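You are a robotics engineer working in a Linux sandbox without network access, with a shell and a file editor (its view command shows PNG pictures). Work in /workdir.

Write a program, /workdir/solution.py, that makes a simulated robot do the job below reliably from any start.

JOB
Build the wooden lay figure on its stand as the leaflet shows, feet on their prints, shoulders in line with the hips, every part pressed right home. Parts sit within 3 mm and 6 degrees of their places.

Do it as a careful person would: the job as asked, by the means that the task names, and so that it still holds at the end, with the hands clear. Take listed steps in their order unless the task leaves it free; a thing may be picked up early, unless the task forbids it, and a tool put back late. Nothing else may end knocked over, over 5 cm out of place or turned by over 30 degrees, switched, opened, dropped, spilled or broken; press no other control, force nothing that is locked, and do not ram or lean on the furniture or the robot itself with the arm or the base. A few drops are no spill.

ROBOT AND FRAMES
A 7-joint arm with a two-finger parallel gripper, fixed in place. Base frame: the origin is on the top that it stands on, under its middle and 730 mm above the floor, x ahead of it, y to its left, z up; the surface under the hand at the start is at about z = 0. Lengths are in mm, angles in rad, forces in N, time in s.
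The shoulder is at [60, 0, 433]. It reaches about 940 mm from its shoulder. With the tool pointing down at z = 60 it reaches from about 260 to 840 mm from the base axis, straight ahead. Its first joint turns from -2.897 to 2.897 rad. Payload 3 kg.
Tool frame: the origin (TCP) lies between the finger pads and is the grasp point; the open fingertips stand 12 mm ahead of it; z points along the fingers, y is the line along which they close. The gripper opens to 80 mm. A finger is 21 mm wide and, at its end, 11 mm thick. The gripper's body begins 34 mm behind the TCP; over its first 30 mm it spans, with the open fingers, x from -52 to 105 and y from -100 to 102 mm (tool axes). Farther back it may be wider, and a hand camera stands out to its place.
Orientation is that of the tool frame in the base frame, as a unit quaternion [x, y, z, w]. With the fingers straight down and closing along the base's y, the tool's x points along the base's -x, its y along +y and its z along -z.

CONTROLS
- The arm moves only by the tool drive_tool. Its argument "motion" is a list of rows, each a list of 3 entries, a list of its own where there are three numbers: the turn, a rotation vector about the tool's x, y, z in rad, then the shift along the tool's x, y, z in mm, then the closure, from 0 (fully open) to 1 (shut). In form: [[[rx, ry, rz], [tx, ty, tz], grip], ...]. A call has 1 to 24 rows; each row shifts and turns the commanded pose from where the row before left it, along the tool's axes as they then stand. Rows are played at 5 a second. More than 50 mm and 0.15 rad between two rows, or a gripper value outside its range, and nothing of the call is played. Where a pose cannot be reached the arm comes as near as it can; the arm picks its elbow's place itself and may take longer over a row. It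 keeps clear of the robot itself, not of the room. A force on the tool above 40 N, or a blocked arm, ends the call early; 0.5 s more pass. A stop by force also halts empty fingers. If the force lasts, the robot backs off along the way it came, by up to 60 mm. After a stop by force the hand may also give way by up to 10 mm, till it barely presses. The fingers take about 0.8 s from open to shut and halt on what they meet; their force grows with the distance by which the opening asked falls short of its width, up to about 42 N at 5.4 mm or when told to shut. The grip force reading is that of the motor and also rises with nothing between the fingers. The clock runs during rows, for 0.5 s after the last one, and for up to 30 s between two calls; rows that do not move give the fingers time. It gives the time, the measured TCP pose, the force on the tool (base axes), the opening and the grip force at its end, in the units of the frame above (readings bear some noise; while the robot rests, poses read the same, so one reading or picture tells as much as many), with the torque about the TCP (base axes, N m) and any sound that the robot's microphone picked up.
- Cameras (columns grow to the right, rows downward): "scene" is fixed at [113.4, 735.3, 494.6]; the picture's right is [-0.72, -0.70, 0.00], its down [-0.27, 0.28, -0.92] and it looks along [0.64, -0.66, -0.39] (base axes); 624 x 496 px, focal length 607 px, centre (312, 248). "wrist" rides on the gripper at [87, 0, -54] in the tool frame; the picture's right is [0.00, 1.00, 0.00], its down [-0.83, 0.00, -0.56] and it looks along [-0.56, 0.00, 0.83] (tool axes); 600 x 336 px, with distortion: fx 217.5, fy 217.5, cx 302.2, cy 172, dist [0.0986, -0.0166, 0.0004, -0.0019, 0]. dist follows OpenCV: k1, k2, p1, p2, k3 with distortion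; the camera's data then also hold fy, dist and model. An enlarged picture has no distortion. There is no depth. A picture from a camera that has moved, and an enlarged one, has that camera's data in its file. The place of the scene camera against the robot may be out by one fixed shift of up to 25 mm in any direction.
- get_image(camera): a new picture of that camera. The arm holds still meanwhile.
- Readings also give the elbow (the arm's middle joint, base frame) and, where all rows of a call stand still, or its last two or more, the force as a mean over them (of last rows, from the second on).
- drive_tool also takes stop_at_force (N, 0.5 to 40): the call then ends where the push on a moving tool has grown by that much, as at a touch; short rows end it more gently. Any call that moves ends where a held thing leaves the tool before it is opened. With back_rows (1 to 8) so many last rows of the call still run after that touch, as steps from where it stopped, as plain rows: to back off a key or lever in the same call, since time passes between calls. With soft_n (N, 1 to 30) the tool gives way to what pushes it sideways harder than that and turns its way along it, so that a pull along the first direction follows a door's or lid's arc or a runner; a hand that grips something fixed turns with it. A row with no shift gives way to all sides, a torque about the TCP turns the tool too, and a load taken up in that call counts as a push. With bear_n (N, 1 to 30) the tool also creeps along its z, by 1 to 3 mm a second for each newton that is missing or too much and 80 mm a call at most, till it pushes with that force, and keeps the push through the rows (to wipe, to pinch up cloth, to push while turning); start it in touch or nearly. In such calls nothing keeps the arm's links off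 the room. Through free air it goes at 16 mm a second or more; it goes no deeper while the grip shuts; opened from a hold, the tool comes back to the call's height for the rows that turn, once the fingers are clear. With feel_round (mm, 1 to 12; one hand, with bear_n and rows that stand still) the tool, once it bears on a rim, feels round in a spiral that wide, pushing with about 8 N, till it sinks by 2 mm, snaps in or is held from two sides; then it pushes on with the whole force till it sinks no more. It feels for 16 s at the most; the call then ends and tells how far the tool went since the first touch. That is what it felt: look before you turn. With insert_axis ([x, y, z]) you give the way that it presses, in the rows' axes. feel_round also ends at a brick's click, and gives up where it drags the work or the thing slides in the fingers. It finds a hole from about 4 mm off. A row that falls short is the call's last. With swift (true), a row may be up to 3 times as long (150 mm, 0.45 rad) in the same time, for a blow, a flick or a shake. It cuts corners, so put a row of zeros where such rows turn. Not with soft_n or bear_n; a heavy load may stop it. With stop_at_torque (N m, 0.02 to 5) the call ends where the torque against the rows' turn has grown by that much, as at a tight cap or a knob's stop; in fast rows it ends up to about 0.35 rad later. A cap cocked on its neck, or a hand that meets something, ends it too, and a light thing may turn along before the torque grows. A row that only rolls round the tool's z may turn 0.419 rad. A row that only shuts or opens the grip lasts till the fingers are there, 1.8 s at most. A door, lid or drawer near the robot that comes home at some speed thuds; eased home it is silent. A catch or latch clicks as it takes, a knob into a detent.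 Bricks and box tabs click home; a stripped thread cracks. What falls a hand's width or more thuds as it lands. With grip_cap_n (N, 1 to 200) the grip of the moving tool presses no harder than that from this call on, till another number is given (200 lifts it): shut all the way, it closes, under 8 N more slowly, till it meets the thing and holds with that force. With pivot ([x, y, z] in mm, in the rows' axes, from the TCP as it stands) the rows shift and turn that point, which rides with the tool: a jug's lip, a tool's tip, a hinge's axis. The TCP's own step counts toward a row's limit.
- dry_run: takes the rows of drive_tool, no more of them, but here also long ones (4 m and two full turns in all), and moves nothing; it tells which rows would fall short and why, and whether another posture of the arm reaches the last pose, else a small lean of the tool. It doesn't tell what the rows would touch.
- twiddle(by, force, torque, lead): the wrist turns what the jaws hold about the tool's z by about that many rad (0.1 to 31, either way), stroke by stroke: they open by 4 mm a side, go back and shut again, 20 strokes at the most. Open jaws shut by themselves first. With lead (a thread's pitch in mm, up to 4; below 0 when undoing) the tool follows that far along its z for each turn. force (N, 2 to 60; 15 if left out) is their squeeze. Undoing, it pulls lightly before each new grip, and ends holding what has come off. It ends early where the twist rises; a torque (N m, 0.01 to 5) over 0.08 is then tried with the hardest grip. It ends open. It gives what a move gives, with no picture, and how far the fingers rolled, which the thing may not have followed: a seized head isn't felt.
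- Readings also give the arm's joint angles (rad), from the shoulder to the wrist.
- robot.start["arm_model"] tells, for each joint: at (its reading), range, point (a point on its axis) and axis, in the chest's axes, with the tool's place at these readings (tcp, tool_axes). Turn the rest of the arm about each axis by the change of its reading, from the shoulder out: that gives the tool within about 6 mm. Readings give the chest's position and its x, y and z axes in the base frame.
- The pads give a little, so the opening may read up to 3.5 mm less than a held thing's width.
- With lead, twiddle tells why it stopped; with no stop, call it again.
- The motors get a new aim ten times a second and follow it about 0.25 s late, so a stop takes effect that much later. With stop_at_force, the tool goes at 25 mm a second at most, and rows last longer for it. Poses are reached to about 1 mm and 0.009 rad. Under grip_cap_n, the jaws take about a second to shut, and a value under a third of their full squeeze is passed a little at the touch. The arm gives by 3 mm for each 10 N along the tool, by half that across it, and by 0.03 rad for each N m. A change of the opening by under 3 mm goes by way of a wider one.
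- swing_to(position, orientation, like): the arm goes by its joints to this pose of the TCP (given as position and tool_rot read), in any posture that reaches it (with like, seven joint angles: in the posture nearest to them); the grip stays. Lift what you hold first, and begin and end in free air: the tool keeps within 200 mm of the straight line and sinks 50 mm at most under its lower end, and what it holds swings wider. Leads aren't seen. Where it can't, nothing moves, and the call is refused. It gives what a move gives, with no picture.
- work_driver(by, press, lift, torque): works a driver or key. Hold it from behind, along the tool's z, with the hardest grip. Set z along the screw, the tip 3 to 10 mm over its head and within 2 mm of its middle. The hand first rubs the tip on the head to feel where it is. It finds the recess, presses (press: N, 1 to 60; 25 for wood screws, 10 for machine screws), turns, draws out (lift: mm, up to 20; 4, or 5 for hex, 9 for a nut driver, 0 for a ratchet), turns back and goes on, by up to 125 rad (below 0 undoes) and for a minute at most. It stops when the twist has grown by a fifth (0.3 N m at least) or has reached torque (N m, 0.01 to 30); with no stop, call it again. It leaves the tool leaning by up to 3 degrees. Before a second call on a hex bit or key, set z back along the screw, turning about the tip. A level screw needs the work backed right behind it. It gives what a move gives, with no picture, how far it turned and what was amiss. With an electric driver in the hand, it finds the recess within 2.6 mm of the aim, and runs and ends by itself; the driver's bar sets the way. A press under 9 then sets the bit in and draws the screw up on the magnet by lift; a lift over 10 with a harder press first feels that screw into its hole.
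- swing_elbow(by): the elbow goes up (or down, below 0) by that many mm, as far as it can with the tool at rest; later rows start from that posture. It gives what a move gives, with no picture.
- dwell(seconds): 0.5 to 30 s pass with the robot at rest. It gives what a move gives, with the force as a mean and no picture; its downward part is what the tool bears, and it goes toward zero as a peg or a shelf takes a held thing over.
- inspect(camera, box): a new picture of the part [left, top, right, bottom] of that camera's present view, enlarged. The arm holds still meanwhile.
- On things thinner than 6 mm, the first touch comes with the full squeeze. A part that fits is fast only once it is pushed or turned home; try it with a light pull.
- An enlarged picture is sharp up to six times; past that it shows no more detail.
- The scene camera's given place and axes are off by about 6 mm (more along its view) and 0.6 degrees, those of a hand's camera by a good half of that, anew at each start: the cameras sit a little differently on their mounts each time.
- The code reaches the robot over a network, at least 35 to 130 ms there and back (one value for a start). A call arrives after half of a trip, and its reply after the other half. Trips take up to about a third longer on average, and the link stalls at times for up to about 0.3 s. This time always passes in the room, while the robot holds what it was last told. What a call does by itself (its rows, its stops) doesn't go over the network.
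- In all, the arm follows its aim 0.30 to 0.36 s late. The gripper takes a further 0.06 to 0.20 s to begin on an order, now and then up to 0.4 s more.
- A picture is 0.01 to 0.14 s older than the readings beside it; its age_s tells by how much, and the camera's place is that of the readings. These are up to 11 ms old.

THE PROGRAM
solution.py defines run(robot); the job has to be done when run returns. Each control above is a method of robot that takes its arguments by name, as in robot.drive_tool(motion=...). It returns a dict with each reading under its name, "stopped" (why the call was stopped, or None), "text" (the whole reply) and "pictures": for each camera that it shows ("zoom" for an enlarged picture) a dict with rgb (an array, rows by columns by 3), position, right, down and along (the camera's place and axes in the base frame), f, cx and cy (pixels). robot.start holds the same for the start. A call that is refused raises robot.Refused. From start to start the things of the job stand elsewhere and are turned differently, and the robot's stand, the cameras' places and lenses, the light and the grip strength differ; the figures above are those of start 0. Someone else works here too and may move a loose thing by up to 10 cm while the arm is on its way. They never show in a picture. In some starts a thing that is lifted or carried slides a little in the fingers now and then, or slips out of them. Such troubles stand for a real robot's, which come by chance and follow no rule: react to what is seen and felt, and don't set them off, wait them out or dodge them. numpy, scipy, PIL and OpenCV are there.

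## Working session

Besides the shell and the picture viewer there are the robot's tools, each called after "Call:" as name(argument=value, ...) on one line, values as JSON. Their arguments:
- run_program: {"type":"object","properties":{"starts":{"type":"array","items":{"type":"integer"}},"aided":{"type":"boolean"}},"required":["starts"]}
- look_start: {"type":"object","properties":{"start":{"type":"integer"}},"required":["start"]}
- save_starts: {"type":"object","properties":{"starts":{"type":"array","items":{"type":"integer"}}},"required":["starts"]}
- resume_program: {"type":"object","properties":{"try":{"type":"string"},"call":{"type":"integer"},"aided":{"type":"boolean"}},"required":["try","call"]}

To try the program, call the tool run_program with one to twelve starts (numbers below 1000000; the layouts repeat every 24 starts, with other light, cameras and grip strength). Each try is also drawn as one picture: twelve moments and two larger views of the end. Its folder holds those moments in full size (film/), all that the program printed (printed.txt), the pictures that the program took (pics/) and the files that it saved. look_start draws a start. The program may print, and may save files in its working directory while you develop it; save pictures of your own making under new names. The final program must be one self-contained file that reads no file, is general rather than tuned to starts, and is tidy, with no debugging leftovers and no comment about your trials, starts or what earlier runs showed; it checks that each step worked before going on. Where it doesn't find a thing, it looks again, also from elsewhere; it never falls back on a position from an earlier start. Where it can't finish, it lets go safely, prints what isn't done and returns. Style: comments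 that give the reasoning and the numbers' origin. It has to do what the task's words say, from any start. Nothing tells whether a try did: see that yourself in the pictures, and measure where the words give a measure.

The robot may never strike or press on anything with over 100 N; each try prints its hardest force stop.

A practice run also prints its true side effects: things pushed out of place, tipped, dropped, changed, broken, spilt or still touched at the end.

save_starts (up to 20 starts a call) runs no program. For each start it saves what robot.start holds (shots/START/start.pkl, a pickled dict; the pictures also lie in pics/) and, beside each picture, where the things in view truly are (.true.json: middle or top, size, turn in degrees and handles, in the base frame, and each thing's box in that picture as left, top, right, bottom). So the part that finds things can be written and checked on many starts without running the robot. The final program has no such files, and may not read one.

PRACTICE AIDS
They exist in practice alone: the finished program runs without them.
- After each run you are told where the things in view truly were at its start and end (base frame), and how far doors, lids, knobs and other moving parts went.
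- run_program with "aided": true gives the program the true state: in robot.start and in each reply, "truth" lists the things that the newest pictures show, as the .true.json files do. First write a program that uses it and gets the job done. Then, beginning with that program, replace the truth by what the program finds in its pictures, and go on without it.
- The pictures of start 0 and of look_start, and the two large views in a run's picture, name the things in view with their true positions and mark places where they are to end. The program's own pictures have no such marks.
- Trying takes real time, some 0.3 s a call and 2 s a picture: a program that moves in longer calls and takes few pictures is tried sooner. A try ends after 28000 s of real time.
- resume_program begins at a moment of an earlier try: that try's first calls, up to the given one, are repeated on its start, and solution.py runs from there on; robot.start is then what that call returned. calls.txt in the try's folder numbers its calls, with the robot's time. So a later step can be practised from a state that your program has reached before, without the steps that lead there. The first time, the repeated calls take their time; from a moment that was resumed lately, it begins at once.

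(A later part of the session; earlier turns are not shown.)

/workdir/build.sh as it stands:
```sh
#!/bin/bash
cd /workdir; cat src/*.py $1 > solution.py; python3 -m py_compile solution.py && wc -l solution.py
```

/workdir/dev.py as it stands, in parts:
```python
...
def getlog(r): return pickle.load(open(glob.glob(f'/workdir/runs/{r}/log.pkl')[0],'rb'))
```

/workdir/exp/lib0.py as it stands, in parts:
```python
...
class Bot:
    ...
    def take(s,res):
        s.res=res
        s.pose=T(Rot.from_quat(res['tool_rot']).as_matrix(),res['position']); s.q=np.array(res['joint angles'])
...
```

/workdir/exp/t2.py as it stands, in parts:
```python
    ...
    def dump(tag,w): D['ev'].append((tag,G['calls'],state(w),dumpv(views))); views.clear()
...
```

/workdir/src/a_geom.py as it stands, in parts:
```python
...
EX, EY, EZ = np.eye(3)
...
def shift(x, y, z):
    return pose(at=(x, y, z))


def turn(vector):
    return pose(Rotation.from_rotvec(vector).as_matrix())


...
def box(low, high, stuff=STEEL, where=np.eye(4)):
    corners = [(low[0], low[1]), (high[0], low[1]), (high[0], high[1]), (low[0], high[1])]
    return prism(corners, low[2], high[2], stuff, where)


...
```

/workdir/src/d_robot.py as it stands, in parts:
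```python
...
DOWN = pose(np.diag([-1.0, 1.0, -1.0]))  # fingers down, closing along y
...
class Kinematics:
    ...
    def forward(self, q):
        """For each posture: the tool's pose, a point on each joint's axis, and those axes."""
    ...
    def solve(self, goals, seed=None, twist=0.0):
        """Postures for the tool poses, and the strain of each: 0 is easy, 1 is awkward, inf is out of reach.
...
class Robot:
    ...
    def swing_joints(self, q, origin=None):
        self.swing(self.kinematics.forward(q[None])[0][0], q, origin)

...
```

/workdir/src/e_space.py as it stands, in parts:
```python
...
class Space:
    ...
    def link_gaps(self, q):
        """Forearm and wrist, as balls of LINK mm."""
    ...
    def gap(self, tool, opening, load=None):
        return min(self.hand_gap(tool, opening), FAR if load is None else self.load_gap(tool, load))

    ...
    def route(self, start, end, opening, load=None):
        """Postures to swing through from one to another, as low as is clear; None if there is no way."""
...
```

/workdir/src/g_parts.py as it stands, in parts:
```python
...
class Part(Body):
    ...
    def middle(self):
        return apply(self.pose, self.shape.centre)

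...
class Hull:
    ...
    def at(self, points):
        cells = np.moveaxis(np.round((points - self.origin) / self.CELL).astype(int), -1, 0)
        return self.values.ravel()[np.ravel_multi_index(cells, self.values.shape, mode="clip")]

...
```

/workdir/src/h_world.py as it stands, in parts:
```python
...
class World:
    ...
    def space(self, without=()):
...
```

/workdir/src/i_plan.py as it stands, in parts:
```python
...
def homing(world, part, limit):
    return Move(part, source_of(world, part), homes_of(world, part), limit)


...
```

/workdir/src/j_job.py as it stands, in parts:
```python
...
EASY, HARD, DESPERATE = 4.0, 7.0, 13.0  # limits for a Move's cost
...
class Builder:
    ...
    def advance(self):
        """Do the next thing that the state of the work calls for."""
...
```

View /workdir/runs/030_start6/film.png

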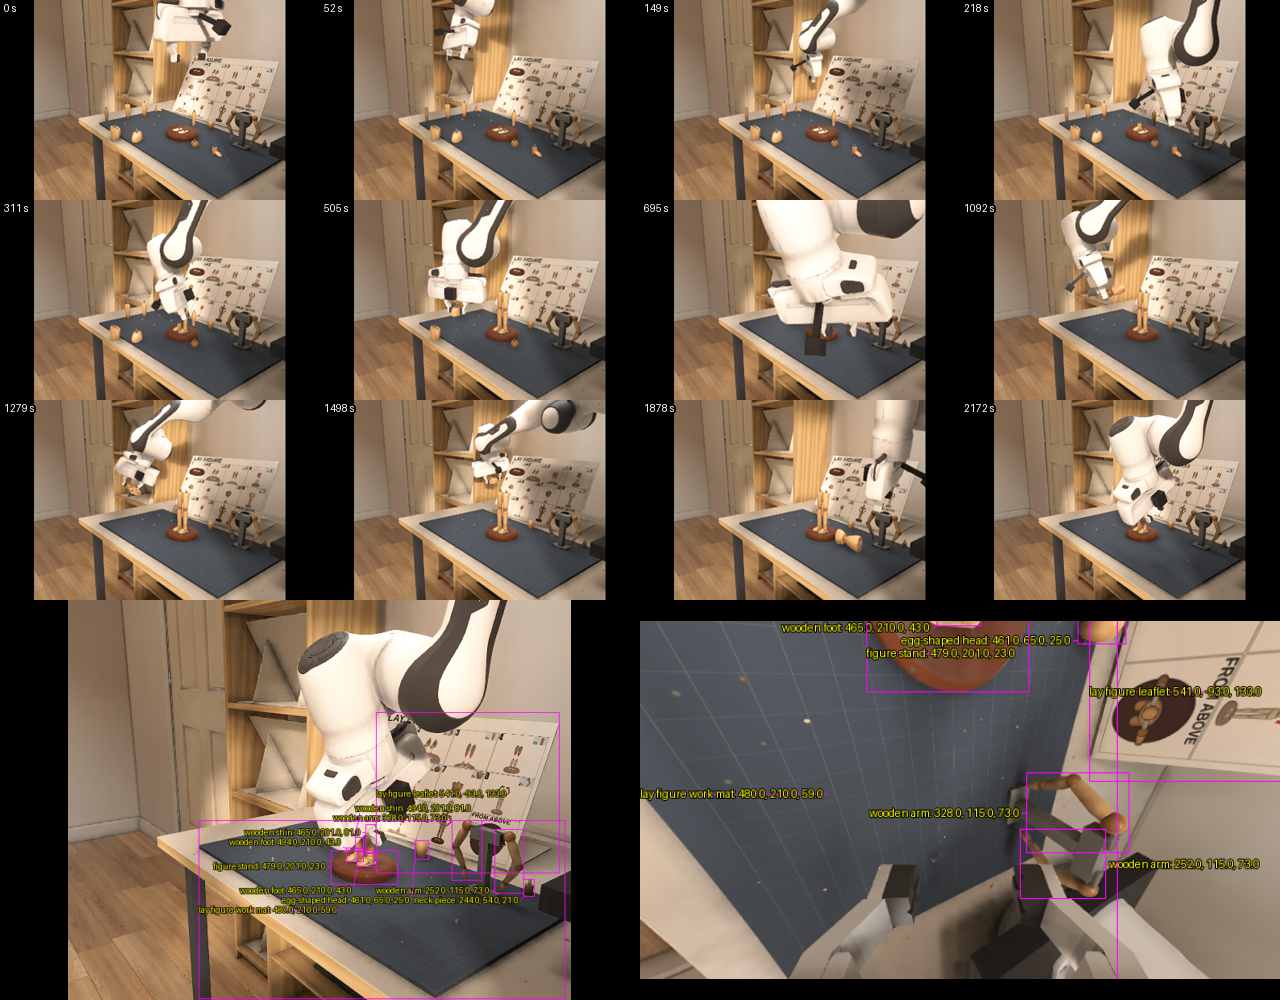

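```bash
cd /workdir && sed -n '395,442p' runs/030_start6/calls.txt | cut -c1-330; ls runs/030_start6 runs/030_start6/film; cat t/ev.py
```

```text
395 658.1 s inspect
396 658.2 s inspect
397 668.5 s drive_tool
398 671.5 s swing_to
399 673.5 s swing_to
400 675.0 s swing_to
401 676.4 s swing_to
402 677.4 s drive_tool
403 683.5 s swing_to
404 683.6 s inspect
405 685.0 s swing_to
406 685.1 s inspect
407 687.2 s swing_to
408 687.3 s inspect
409 688.9 s swing_to
410 689.0 s inspect
411 692.3 s swing_to
412 692.4 s inspect
413 694.7 s swing_to
414 694.8 s inspect
415 697.8 s swing_to
416 697.9 s inspect
417 706.5 s swing_to
418 706.6 s inspect
419 708.5 s swing_to
420 708.6 s inspect
421 710.9 s swing_to
422 711.0 s inspect
423 716.8 s swing_to
424 720.5 s swing_to
425 720.6 s inspect
426 722.6 s swing_to
427 722.8 s inspect
428 726.4 s swing_to
429 726.5 s inspect
430 726.6 s inspect
431 726.7 s inspect
432 726.8 s inspect
433 752.2 s swing_to
434 755.9 s swing_to
435 756.0 s inspect
436 758.1 s drive_tool
437 758.2 s inspect
438 760.4 s drive_tool
439 761.6 s drive_tool
440 762.7 s drive_tool
441 763.9 s drive_tool
442 765.4 s drive_tool
runs/030_start6:
calls.txt
film
film.png
log.pkl
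pics
printed.txt
solution.py

runs/030_start6/film:
00_0s.png
01_52s.png
02_149s.png
03_218s.png
04_311s.png
05_505s.png
06_695s.png
07_1092s.png
08_1279s.png
09_1498s.png
10_1878s.png
11_2172s.png
from dev import *
class C: pass
def events(r): return getlog(r)['ev']
def world_of(r,st,D=None):
    D=D or getlog(r); c=C(); c.start=D['start']; w=World(Robot(c)); R=w.robot
    R.tool,R.q,R.opening,R.mount,R.scene_eye=st['tool'],st['q'],st['opening'],st['mount'],st['scene_eye']
    w.bench,w.leaflet,w.table,w.strays,w.shunned=st['bench'],st['leaflet'],st['table'],st['strays'],st['shunned']
    w.stand=st.get('stand',st['bench'])
    w.built=[(k,next(h for kk,hs in STEPS for h in hs if kk==k and np.allclose(h,p))) for k,p in st['built']]
    w.loose=[]
    for k,p,s in st['loose']: w.loose.append(Part(k,p)); w.loose[-1].sure=s
    if st['held']: w.held=Part(*st['held'],IN_HAND,np.array([0,0,2.5]))
    return w
def at(r,call,tag=None):
    D=getlog(r); e=next(e for e in D['ev'] if e[0]!='truth' and e[1]>=call and (tag is None or e[0]==tag)); return world_of(r,e[2],D),undump(e[3])
if __name__=='__main__':
    r=sys.argv[1]; ims=[]
    for c in sys.argv[2:]:
        w,V=at(r,int(c)); B=[w.figure(FIXED)]+([w.held] if w.held else [])+w.loose
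        ims+=[overlay(v,B,k=720/v.size[0]) for v in V[-3:]]
    mont(ims,'v/a.jpg',2,1)
```

```bash
cd /workdir && grep -E '^#437' runs/030_start6/printed.txt | cut -c1-700; cat > t/k1.py <<'E'
from t.ev import *
D=getlog('030_start6')
for e in D['ev']:
    if 395<e[1]<455 and e[0]!='truth': print(e[0],e[1],e[2]['q'],e[2]['tool'][:3,3],[k for k,_ in e[2]['built']][-1])
    if 425<e[1]<445 and e[0]=='truth': print(e[1],[(t['name'][-6:],t['centre']) for t in (e[2]['things'] if isinstance(e[2],dict) else e[2]) if 'chest' in t['name']])
w,V=at('030_start6',437,'fetch')
p=min((p for p in w.loose if p.kind=='arm'),key=lambda p:p.middle()[0])
m=homing(w,p,HARD); print(m.cost,m.take.empty[1],m.take.empty[0])
sp=w.space(); st=sp.route(w.robot.q,m.take.empty[1],m.take.opening)
print(w.robot.q,st)
q=w.robot.q
for s in st:
    P=np.linspace(q,s,12); T=w.robot.kinematics.forward(P)[0]
    for t,g in zip(T,sp.link_gaps(P)): print(t[:3,3],t[:3,2],round(sp.gap(t,31),1),round(g,1))
    q=s
E
./py t/k1.py
```

```text
#437 t726   judge base 0.79 foot 0.62/205 [-0.4  0.1  0.2] 0.2 | foot 0.62/205 [-0.4  0.1  0. ] 1.2 | shin 0.75/279 [-0.5  0.3  0.1] 0.3 | shin 0.76/260 [-0.3  0.2  0.1] 0.5 | thigh 0.72/285 [-0.3  0.1 -0.2] 0.2 | thigh 0.64/209 [-0.3  0.1 -0. ] 0.5 | pelvis 0.67/305 [-0.1 -0.1 -0.1] 1.1 | waist 0.84/232 [ 0.2 -0.4  0.1] 0.3 | chest 0.75/422 [-0.1 -0.2  0.3] 0.2 
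#437 t726 survey 17s 4 of 4 strays 5 head[461  65] neck[244  55] arm[328 115] arm[252 115]
#437 t726 FETCH arm [252. 115.  73.] cost 1.5 w15 c0,2 t1>3 skew 0 to [461. 200. 257.]
judge 396 [ 0.48 -0.01 -0.03  2.5  -0.02  0.65  0.48] [479.4 202.  288. ] chest
fetch 396 [ 0.48 -0.01 -0.03  2.5  -0.02  0.65  0.48] [479.4 202.  288. ] chest
trouble 407 [-0.17 -0.46  0.68  2.96 -2.35 -0.21 -0.05] [267.  148.2 248. ] chest
427 [(' chest', [479.0, 200.0, 241.0])]
430 [(' chest', [479.0, 200.0, 241.0])]
432 [(' chest', [479.0, 200.0, 241.0])]
434 [(' chest', [479.0, 200.0, 241.0])]
435 [(' chest', [479.0, 200.0, 241.0])]
436 [(' chest', [479.0, 200.0, 241.0])]
437 [(' chest', [479.0, 200.0, 241.0])]
judge 437 [ 0.22  0.33  0.05  1.89  0.15  1.23 -1.78] [594.3 174.2 320.8] chest
survey 437 [ 0.22  0.33  0.05  1.89  0.15  1.23 -1.78] [594.3 174.2 320.8] chest
fetch 437 [ 0.22  0.33  0.05  1.89  0.15  1.23 -1.78] [594.3 174.2 320.8] chest
440 [(' chest', [339.0, 157.0, 24.0])]
442 [(' chest', [339.0, 157.0, 24.0])]
refit 442 [ 0.55  0.32 -0.25  2.77 -2.38 -0.13 -0.47] [244.9 115.8 126.9] chest
measure 451 [ 1.29  0.15 -0.87  2.8  -2.68 -0.3  -0.03] [226.5 114.3 182.1] chest
1.4917741268105482 [ 0.83  0.26 -0.49  2.76 -2.52 -0.23 -0.27] [[  1.     0.01  -0.03 246.15]
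 [  0.01  -1.    -0.   115.33]
 [ -0.03   0.    -1.   151.13]
 [  0.     0.     0.     1.  ]]
[ 0.22  0.33  0.05  1.89  0.15  1.23 -1.78] [array([ 2.81,  0.27, -2.42,  2.77, -2.79, -0.53,  0.07]), array([ 0.83,  0.26, -0.49,  2.76, -2.52, -0.23, -0.27])]
[594.13 174.08 321.06] [-0.32  0.08 -0.95] 30.0 30.0
[608.09 139.4  300.53] [-0.15 -0.21 -0.97] 30.0 30.0
[624.34 121.4  300.81] [ 0.06 -0.41 -0.91] 30.0 30.0
[635.93 122.88 311.19] [ 0.29 -0.5  -0.82] 30.0 30.0
[636.06 140.33 322.06] [ 0.49 -0.48 -0.72] 30.0 30.0
[620.14 166.13 326.92] [ 0.64 -0.38 -0.67] 30.0 30.0
[586.46 191.32 323.08] [ 0.71 -0.24 -0.66] 30.0 30.0
[536.1  207.87 311.42] [ 0.71 -0.08 -0.7 ] 30.0 30.0
[472.34 210.01 295.34] [ 0.62  0.04 -0.78] 13.1 30.0
[400.15 194.77 279.56] [ 0.47  0.11 -0.88] 30.0 30.0
[325.77 161.84 268.96] [ 0.28  0.1  -0.96] 30.0 30.0
[256.36 113.44 267.44] [ 0.07  0.02 -1.  ] 30.0 30.0
[256.36 113.44 267.44] [ 0.07  0.02 -1.  ] 30.0 30.0
[260.46 109.14 257.18] [ 0.08 -0.01 -1.  ] 30.0 30.0
[263.16 104.84 245.94] [ 0.08 -0.03 -1.  ] 30.0 30.0
[264.43 100.84 233.98] [ 0.07 -0.05 -1.  ] 30.0 30.0
[264.33  97.47 221.59] [ 0.06 -0.07 -1.  ] 30.0 30.0
[262.96  95.09 209.1 ] [ 0.05 -0.08 -1.  ] 30.0 30.0
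[260.55  94.02 196.85] [ 0.03 -0.08 -1.  ] 30.0 30.0
[257.41  94.55 185.2 ] [ 0.02 -0.08 -1.  ] 30.0 30.0
[253.93  96.88 174.48] [-0.   -0.07 -1.  ] 30.0 30.0
[250.57 101.15 165.03] [-0.01 -0.05 -1.  ] 27.1 30.0
[247.81 107.34 157.16] [-0.03 -0.03 -1.  ] 20.6 30.0
[246.15 115.33 151.13] [-0.03 -0.   -1.  ] 18.8 30.0
```

```bash
cd /workdir && for s in 2 4 8; do echo == $s; grep -E 'heard|press|HOME|TRUE' runs/030_start$s/printed.txt | cut -c1-190 | head -26; done; grep -E 'heard|press|HOME' runs/030_start8/printed.txt | cut -c1-190 | tail -32
```

```text
== 2
#77 t164     . drive_tool  F [1.0, -2.9, 2.0] w 14.7 ['heard: snap']
#79 t167   press True 0.1:1,-3,2 0.1:-1,-4,8
#83 t172   HOME foot 1 open 0
#83 t172   TRUE foot[-14.   10.1  14.8] y1.0 t0.0
#110 t221     . drive_tool  F [2.0, -1.0, 2.4] w 13.4 ['heard: snap']
#112 t224   press True 0.2:2,-1,2 0.2:-2,-2,8
#116 t229   HOME foot 2 open 0
#116 t229   TRUE foot[-14.2   9.5  14.9] y0.9 t0.0 | foot[14.1  9.5 14.9] y0.9 t0.0
#148 t280     . drive_tool  F [-0.6, -0.4, 2.9] w 16.5 ['heard: pop']
#152 t285   press False 0.0:-1,-0,3 -0.2:-2,-0,7 -0.1:-1,-2,10 -0.2:-1,-2,14
#158 t290   HOME shin 3 open 2
#158 t290   TRUE shin[15.3  0.3 53. ] y-171.2 t0.0
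#184 t328     . drive_tool  F [-2.4, -0.8, 3.4] w 16.4 ['heard: snap']
#188 t334   press True 0.3:-2,-1,3 0.3:-2,-2,8 0.3:-2,-2,9 0.2:-3,-2,14
#192 t338   HOME shin 4 open 2
#192 t338   TRUE shin[-14.3  -0.3  53.2] y8.6 t0.0 | shin[14.6  0.2 53.2] y-171.4 t0.0
#221 t406     . drive_tool stopped in row 14: the force on the tool changed b F [-0.6, 0.5, 1.7] w 21.3 ['heard: snap, snap, snap']
#225 t411   press True 0.0:-1,0,2 0.0:-2,0,5 0.0:-0,-0,5 0.2:-1,-0,7
#229 t415   HOME thigh 5 open 0
#229 t415   TRUE thigh[ 14.7  -0.4 113. ] y152.3 t0.0
#257 t461     . drive_tool  F [-1.3, -0.7, 2.8] w 21.3 ['heard: snap']
#261 t466   press True 0.0:-1,-1,3 0.0:-1,-1,5 0.0:-1,1,6 0.0:-2,-0,7
#265 t470   HOME thigh 6 open 0
#265 t470   TRUE thigh[ 14.    0.5 112.6] y152.7 t0.0 | thigh[-14.3   0.6 112.6] y-127.3 t0.0
#337 t593   press False -0.1:-0,0,0 -0.1:-1,0,5 -0.1:-1,1,7
#343 t598   HOME pelvis 7 open 0
== 4
#82 t172     . drive_tool stopped in row 14: the force on the tool changed b F [0.7, -1.1, 1.4] w 14.8 ['heard: snap']
#87 t178   press True -0.1:1,-1,1 -0.1:-1,-2,5 -0.1:1,1,6 -0.2:1,1,5 -0.2:-1,-3,9
#88 t180     . drive_tool  F [0.2, -0.4, 0.1] w 31.1 ['heard: pop']
#91 t184   HOME foot 1 open 1
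#91 t184   TRUE foot[14.2 10.8 15.3] y0.3 t0.0
#125 t237   press False -0.0:0,0,1 -0.1:-1,-2,6 -0.2:-1,-1,12 -0.2:-2,-1,12 -0.2:1,0,10 -0.3:-2,-3,16
#131 t243   HOME foot 2 open 2
#131 t243   TRUE foot[13.4  9.2 15.5] y-0.3 t0.0 | foot[-14.9   9.3  15.5] y-0.3 t0.0
#190 t350     . drive_tool  F [-0.7, -0.3, 5.7] w 16.4 ['heard: snap, snap']
#193 t353   press True 1.3:1,-0,0 0.2:-1,-0,6 0.1:1,-2,10 0.1:-1,-1,13
#197 t358   HOME shin 3 open 1
#197 t358   TRUE shin[14.5 -0.3 53.2] y-21.0 t0.0
#228 t399     . drive_tool stopped in row 14: the force on the tool changed b F [0.2, -0.6, 0.5] w 16.7 ['heard: snap, snap']
#232 t403   press True 0.2:0,-1,0 0.2:-1,-2,5 0.1:-1,-2,5 0.1:-3,-2,10
#236 t408   HOME shin 4 open 0
#236 t408   TRUE shin[-14.5  -0.   53.5] y78.0 t0.0 | shin[14.5  0.7 53.5] y-22.0 t0.0
#313 t559     . drive_tool  F [1.1, 2.1, 3.1] w 21.6 ['heard: snap']
#316 t563   press True 0.5:1,2,3 0.5:1,-0,5 0.4:-1,-0,7
#320 t567   HOME thigh 5 open 0
#320 t567   TRUE thigh[ 14.8   0.4 113.3] y-121.0 t0.0
#347 t605     . drive_tool stopped in row 15: the force on the tool changed b F [-0.2, 0.5, -0.2] w 21.4 ['heard: snap']
#351 t610   press True 0.3:-0,0,-0 0.2:1,-0,5 0.2:0,-1,5 0.2:-1,0,7
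#355 t614   HOME thigh 6 open 0
#355 t614   TRUE thigh[ 13.7  -0.3 112.7] y-120.0 t0.0 | thigh[-14.6  -0.3 112.7] y-118.0 t0.0
#389 t659   press False 0.1:0,-0,0 0.0:-0,-1,5 -0.1:-1,0,6 -0.1:0,-0,6 -0.1:-1,0,8
#395 t664   HOME pelvis 7 open 0
== 8
#82 t181     . drive_tool  F [-1.8, 0.0, 3.5] w 13.2 ['heard: snap']
#85 t185   press True 0.0:-2,0,4 0.0:-2,-1,6 0.0:-3,-2,8
#89 t190   HOME foot 1 open 0
#89 t190   TRUE foot[14.8 10.4 14.9] y-0.1 t0.0
#110 t232     . drive_tool  F [-3.0, -1.0, 0.6] w 13.4 ['heard: snap']
#112 t234   press True -0.0:-3,-1,1 -0.0:-5,2,6
#116 t240   HOME foot 2 open 0
#116 t240   TRUE foot[13.7 10.2 15.1] y-0.3 t0.0 | foot[-15.3   9.4  15.1] y0.7 t0.0
#143 t280     . drive_tool  F [1.2, -0.3, 2.8] w 16.5 ['heard: snap, pop']
#148 t287   press False 0.3:1,-0,3 0.3:0,-2,4 -0.0:-3,-3,11 -0.0:0,-0,11 -0.1:-1,-2,14
#154 t292   HOME shin 3 open 1
#154 t292   TRUE shin[14.1 -0.8 53.3] y-101.3 t0.0
#178 t329     . drive_tool stopped in row 16: the force on the tool changed b F [-0.6, -0.1, 0.4] w 16.4 ['heard: snap']
#182 t334   press True 0.3:-1,-0,0 0.3:-2,0,5 0.2:-3,-2,11 0.2:-2,-0,13
#186 t339   HOME shin 4 open 1
#186 t339   TRUE shin[-13.5  -0.4  53.1] y46.6 t0.0 | shin[14.5 -0.6 53.1] y-101.4 t0.0
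#217 t413     . drive_tool stopped in row 14: the force on the tool changed b F [-0.6, -0.6, 0.6] w 21.2 ['heard: snap']
#221 t418   press True 0.2:-1,-1,1 0.2:0,0,5 -0.1:-0,-0,10 0.0:-1,0,12
#225 t423   HOME thigh 5 open 1
#225 t423   TRUE thigh[ 15.3   0.  112.8] y-79.3 t0.0
#257 t471     . drive_tool  F [0.1, 0.8, 7.2] w 21.5 ['heard: snap']
#259 t474   press True 1.2:1,2,1 0.4:0,1,7 0.2:-2,0,12
#263 t478   HOME thigh 6 open 1
#263 t478   TRUE thigh[ 13.7  -0.3 112.7] y-78.5 t0.0 | thigh[-15.3  -0.1 112.7] y-156.5 t0.0
#300 t533   press False -0.2:0,0,3 -0.3:-1,0,7 -0.4:-1,-0,9 -0.4:-1,-1,14
#306 t538   HOME pelvis 7 open 1
#154 t292   HOME shin 3 open 1
#178 t329     . drive_tool stopped in row 16: the force on the tool changed b F [-0.6, -0.1, 0.4] w 16.4 ['heard: snap']
#182 t334   press True 0.3:-1,-0,0 0.3:-2,0,5 0.2:-3,-2,11 0.2:-2,-0,13
#186 t339   HOME shin 4 open 1
#217 t413     . drive_tool stopped in row 14: the force on the tool changed b F [-0.6, -0.6, 0.6] w 21.2 ['heard: snap']
#221 t418   press True 0.2:-1,-1,1 0.2:0,0,5 -0.1:-0,-0,10 0.0:-1,0,12
#225 t423   HOME thigh 5 open 1
#257 t471     . drive_tool  F [0.1, 0.8, 7.2] w 21.5 ['heard: snap']
#259 t474   press True 1.2:1,2,1 0.4:0,1,7 0.2:-2,0,12
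#263 t478   HOME thigh 6 open 1
#300 t533   press False -0.2:0,0,3 -0.3:-1,0,7 -0.4:-1,-0,9 -0.4:-1,-1,14
#306 t538   HOME pelvis 7 open 1
#335 t588     . drive_tool  F [0.0, -0.8, 2.9] w 24.6 ['heard: snap']
#339 t594   press True 0.0:0,-1,3 -0.2:0,0,9 -0.4:-1,0,10 -0.6:-1,-0,13
#343 t598   HOME waist 8 open 1
#373 t646     . drive_tool  F [0.4, 0.0, 2.3] w 31.4 ['heard: snap']
#377 t651   press True -0.1:0,0,2 -0.1:-0,1,7 -0.1:-1,0,12 -0.2:0,-0,12
#381 t656   HOME chest 9 open 1
#469 t842   press False -0.2:-0,0,2 -0.6:-1,0,5 -1.4:0,1,5 -1.7:0,-0,5 -2.5:-0,-0,6 -2.5:-1,-0,6 -2.7:0,0,6 -3.3:-1,-1,8
#475 t846   HOME arm 10 open 1
#524 t914   press False 0.0:0,0,2 -0.5:-0,0,4 -1.0:0,0,5 -1.3:0,0,6 -1.5:1,0,6
#530 t920   HOME arm 11 open 1
#631 t1086     . drive_tool  F [-0.5, 0.4, -0.3] w 12.4 ['heard: snap']
#636 t1093   press True -1.5:-0,0,-0 -1.7:-0,-1,5 -1.9:-0,-0,12 -1.9:0,-0,12 -1.7:-0,0,15
#640 t1097   HOME neck 12 open 1
#682 t1174     . drive_tool  F [0.6, 0.0, 4.7] w 23.1 ['heard: snap']
#686 t1180   press True 3.9:-1,-1,-0 3.7:-0,-0,5 2.0:-0,0,5 0.1:1,0,5 -0.4:-0,0,10 -0.4:1,-0,10 -0.5:-0,-0,13
#690 t1184   HOME head 13 open 1
#717 t1220   press False -0.3:-0,0,2 -0.4:0,-0,7 -0.5:-0,0,10 -0.6:-1,0,12 -0.6:0,1,13
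#721 t1225   HOME head 13 open 1
#746 t1272   press False -0.8:-0,0,0 -0.8:-0,-0,5 -0.9:-0,0,8 -1.2:-1,-1,12 -1.3:-1,0,12
#750 t1276   HOME head 13 open 1
```

```bash
cd /workdir && cat > exp/t5.py <<'E'


# ---- swing experiment
import pickle, time, traceback
def run(controls):
    L=[]; box={}
    class Spy:
        def __getattr__(s,n):
            f=getattr(controls,n)
            if n in('start','Refused'): return f
            def g(**k):
                R=box.get('r'); q0=R.q.copy() if R else None
                try: r=f(**k)
                except controls.Refused as e: L.append((n,q0,k,None,str(e),None)); raise
                if n!='inspect': L.append((n,q0,k,np.array(r['joint angles']),r['text'][:600],r['clock']))
                return r
            return g
    b=Builder(Spy()); box['r']=R=b.robot; w=b.world
    try:
        b.advance(); b.advance()
        sp=w.space(); ch=np.random.default_rng(int(abs(R.lenses['scene']['position'][0])*100)); n=0
        t0=time.time()
        while len(L)<520:
            r,a,z=ch.uniform(170,330),ch.uniform(-.2,1.6),ch.uniform(50,300)
            tool=shift(r*np.cos(a),r*np.sin(a),z)@turn(np.r_[ch.normal(0,.3,2),0])@turn(ch.uniform(0,6.3)*EZ)@DOWN
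            (q,),(s,)=R.kinematics.solve(tool,twist=ch.choice([0,0,-2.4,-1.2,1.2,2.4]))
            if s==np.inf or sp.link_gaps(q[None])[0]<5 or sp.gap(tool,R.opening)<16: continue
            if abs(q-R.q).max()>2.2 and ch.random()<.9: continue
            stops=sp.route(R.q,q,R.opening)
            if stops is None: continue
            try:
                for s in stops: R.swing_joints(s)
            except Trouble as t: print(t)
    except Exception: print(traceback.format_exc())
    pickle.dump(dict(start=dict(controls.start),L=L),open('log.pkl','wb')); print(len(L),"\n"*2500)
E
./build.sh exp/t5.py
```

```text
2139 solution.py
```

Call:
run_program(starts=[7,6,4], aided=true)

```text
start 7: the program ran to its end; ended at 1010 s after 554 calls; force stops 0; side effects: none; picture: runs/031_start7/film.png
truly, at the start (base frame, mm): wooden pelvis middle [282.0, 95.0, 27.0], turned -12.0 degrees; wooden arm middle [352.0, 15.0, 73.0], turned -180.0 degrees; wooden arm middle [506.0, -6.0, 33.0], turned 158.0 degrees; wooden foot middle [623.0, 200.0, 23.0], turned -82.0 degrees; wooden shin middle [586.0, 263.0, 41.0], turned -127.0 degrees; wooden thigh middle [848.0, 55.0, 45.0], turned -136.0 degrees; wooden foot middle [873.0, 113.0, 23.0], turned 19.0 degrees; wooden shin middle [873.0, 235.0, 41.0], turned 57.0 degrees; wooden thigh middle [820.0, 140.0, 45.0], turned -20.0 degrees; waist ball middle [442.0, -34.0, 22.0], turned 133.0 degrees; wooden chest middle [591.0, -1.0, 35.0], turned -147.0 degrees; neck piece middle [473.0, 212.0, 21.0], turned -58.0 degrees; egg-shaped head middle [366.0, 56.0, 25.0], turned 110.0 degrees; lay figure leaflet middle [577.0, -201.0, 133.0], turned 176.0 degrees; figure stand middle [580.0,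 100.0, 23.0], turned -180.0 degrees; lay figure work mat middle [580.0, 110.0, 59.0], turned -180.0 degrees
truly, at the end (base frame, mm): wooden pelvis middle [282.0, 95.0, 27.0], turned -12.0 degrees; wooden arm middle [352.0, 15.0, 73.0], turned -180.0 degrees; wooden arm middle [506.0, -6.0, 33.0], turned 158.0 degrees; wooden foot middle [623.0, 200.0, 23.0], turned -82.0 degrees; wooden shin middle [586.0, 263.0, 41.0], turned -127.0 degrees; wooden thigh middle [848.0, 55.0, 45.0], turned -136.0 degrees; wooden foot middle [873.0, 113.0, 23.0], turned 19.0 degrees; wooden shin middle [873.0, 235.0, 41.0], turned 57.0 degrees; wooden thigh middle [820.0, 140.0, 45.0], turned -20.0 degrees; waist ball middle [442.0, -34.0, 22.0], turned 133.0 degrees; wooden chest middle [591.0, -1.0, 35.0], turned -147.0 degrees; neck piece middle [473.0, 212.0, 21.0], turned -58.0 degrees; egg-shaped head middle [366.0, 56.0, 25.0], turned 110.0 degrees; lay figure leaflet middle [577.0, -201.0, 133.0], turned 176.0 degrees; figure stand middle [580.0, 100.0, 23.0], turned -180.0 degrees; lay figure work mat middle [580.0, 110.0, 59.0], turned -180.0 degrees

start 6: the program ran to its end; ended at 861 s after 567 calls; force stops 0; side effects: none; picture: runs/031_start6/film.png
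truly, at the start (base frame, mm): wooden pelvis middle [541.0, 353.0, 27.0], turned -60.0 degrees; wooden arm middle [252.0, 115.0, 73.0], turned -180.0 degrees; wooden arm middle [328.0, 115.0, 73.0], turned 0.0 degrees; wooden foot middle [773.0, 81.0, 23.0], turned -54.0 degrees; wooden shin middle [815.0, 333.0, 33.0], turned 118.0 degrees; wooden thigh middle [765.0, 256.0, 45.0], turned -13.0 degrees; wooden foot middle [304.0, 220.0, 23.0], turned -97.0 degrees; wooden shin middle [528.0, 90.0, 41.0], turned -100.0 degrees; wooden thigh middle [744.0, 182.0, 45.0], turned -110.0 degrees; waist ball middle [386.0, 232.0, 22.0], turned -105.0 degrees; wooden chest middle [609.0, 400.0, 27.0], turned -2.0 degrees; neck piece middle [244.0, 54.0, 21.0], turned -152.0 degrees; egg-shaped head middle [461.0, 65.0, 25.0], turned 100.0 degrees; figure stand middle [480.0, 200.0, 23.0], turned 180.0 degrees; lay figure work mat middle [480.0, 210.0, 59.0], turned -180.0 degrees
truly, at the end (base frame, mm): wooden pelvis middle [541.0, 353.0, 27.0], turned -60.0 degrees; wooden arm middle [252.0, 115.0, 73.0], turned -180.0 degrees; wooden arm middle [328.0, 115.0, 73.0], turned 0.0 degrees; wooden foot middle [773.0, 81.0, 23.0], turned -54.0 degrees; wooden shin middle [815.0, 333.0, 33.0], turned 118.0 degrees; wooden thigh middle [765.0, 256.0, 45.0], turned -13.0 degrees; wooden foot middle [304.0, 220.0, 23.0], turned -97.0 degrees; wooden shin middle [528.0, 90.0, 41.0], turned -100.0 degrees; wooden thigh middle [744.0, 182.0, 45.0], turned -110.0 degrees; waist ball middle [386.0, 232.0, 22.0], turned -105.0 degrees; wooden chest middle [609.0, 400.0, 27.0], turned -2.0 degrees; neck piece middle [244.0, 54.0, 21.0], turned -152.0 degrees; egg-shaped head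 middle [461.0, 65.0, 25.0], turned 100.0 degrees; figure stand middle [480.0, 200.0, 23.0], turned 180.0 degrees; lay figure work mat middle [480.0, 210.0, 59.0], turned -180.0 degrees

start 4: the program ran to its end; ended at 958 s after 551 calls; force stops 0; side effects: none; picture: runs/031_start4/film.png
truly, at the start (base frame, mm): wooden pelvis middle [407.0, 493.0, 27.0], turned 43.0 degrees; wooden arm middle [275.0, 275.0, 33.0], turned -121.0 degrees; wooden arm middle [292.0, 243.0, 73.0], turned 45.0 degrees; wooden foot middle [432.0, 741.0, 23.0], turned -62.0 degrees; wooden shin middle [481.0, 413.0, 41.0], turned 83.0 degrees; wooden thigh middle [234.0, 548.0, 45.0], turned -11.0 degrees; wooden foot middle [325.0, 609.0, 23.0], turned 0.0 degrees; wooden shin middle [538.0, 476.0, 41.0], turned -47.0 degrees; wooden thigh middle [518.0, 523.0, 45.0], turned 57.0 degrees; waist ball middle [35.0, 349.0, 22.0], turned 103.0 degrees; wooden chest middle [158.0, 361.0, 35.0], turned 146.0 degrees; neck piece middle [357.0, 220.0, 21.0], turned 70.0 degrees; egg-shaped head middle [421.0, 333.0, 25.0], turned 68.0 degrees; figure stand middle [339.0, 410.0, 23.0], turned -135.0 degrees; lay figure work mat middle [332.0, 417.0, 59.0], turned -135.0 degrees
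truly, at the end (base frame, mm): wooden pelvis middle [407.0, 493.0, 27.0], turned 43.0 degrees; wooden arm middle [275.0, 275.0, 33.0], turned -121.0 degrees; wooden arm middle [292.0, 243.0, 73.0], turned 45.0 degrees; wooden foot middle [432.0, 741.0, 23.0], turned -62.0 degrees; wooden shin middle [481.0, 413.0, 41.0], turned 83.0 degrees; wooden thigh middle [234.0, 548.0, 45.0], turned -11.0 degrees; wooden foot middle [325.0, 609.0, 23.0], turned 0.0 degrees; wooden shin middle [538.0, 476.0, 41.0], turned -47.0 degrees; wooden thigh middle [518.0, 523.0, 45.0], turned 57.0 degrees; waist ball middle [35.0, 349.0, 22.0], turned 103.0 degrees; wooden chest middle [158.0, 361.0, 35.0], turned 146.0 degrees; neck piece middle [357.0, 220.0, 21.0], turned 70.0 degrees; egg-shaped head middle [421.0, 333.0, 25.0], turned 68.0 degrees; figure stand middle [339.0, 410.0, 23.0], turned -135.0 degrees; lay figure work mat middle [332.0, 417.0, 59.0], turned -135.0 degrees; lay figure leaflet middle [617.0, 257.0, 133.0], turned -141.0 degrees
```

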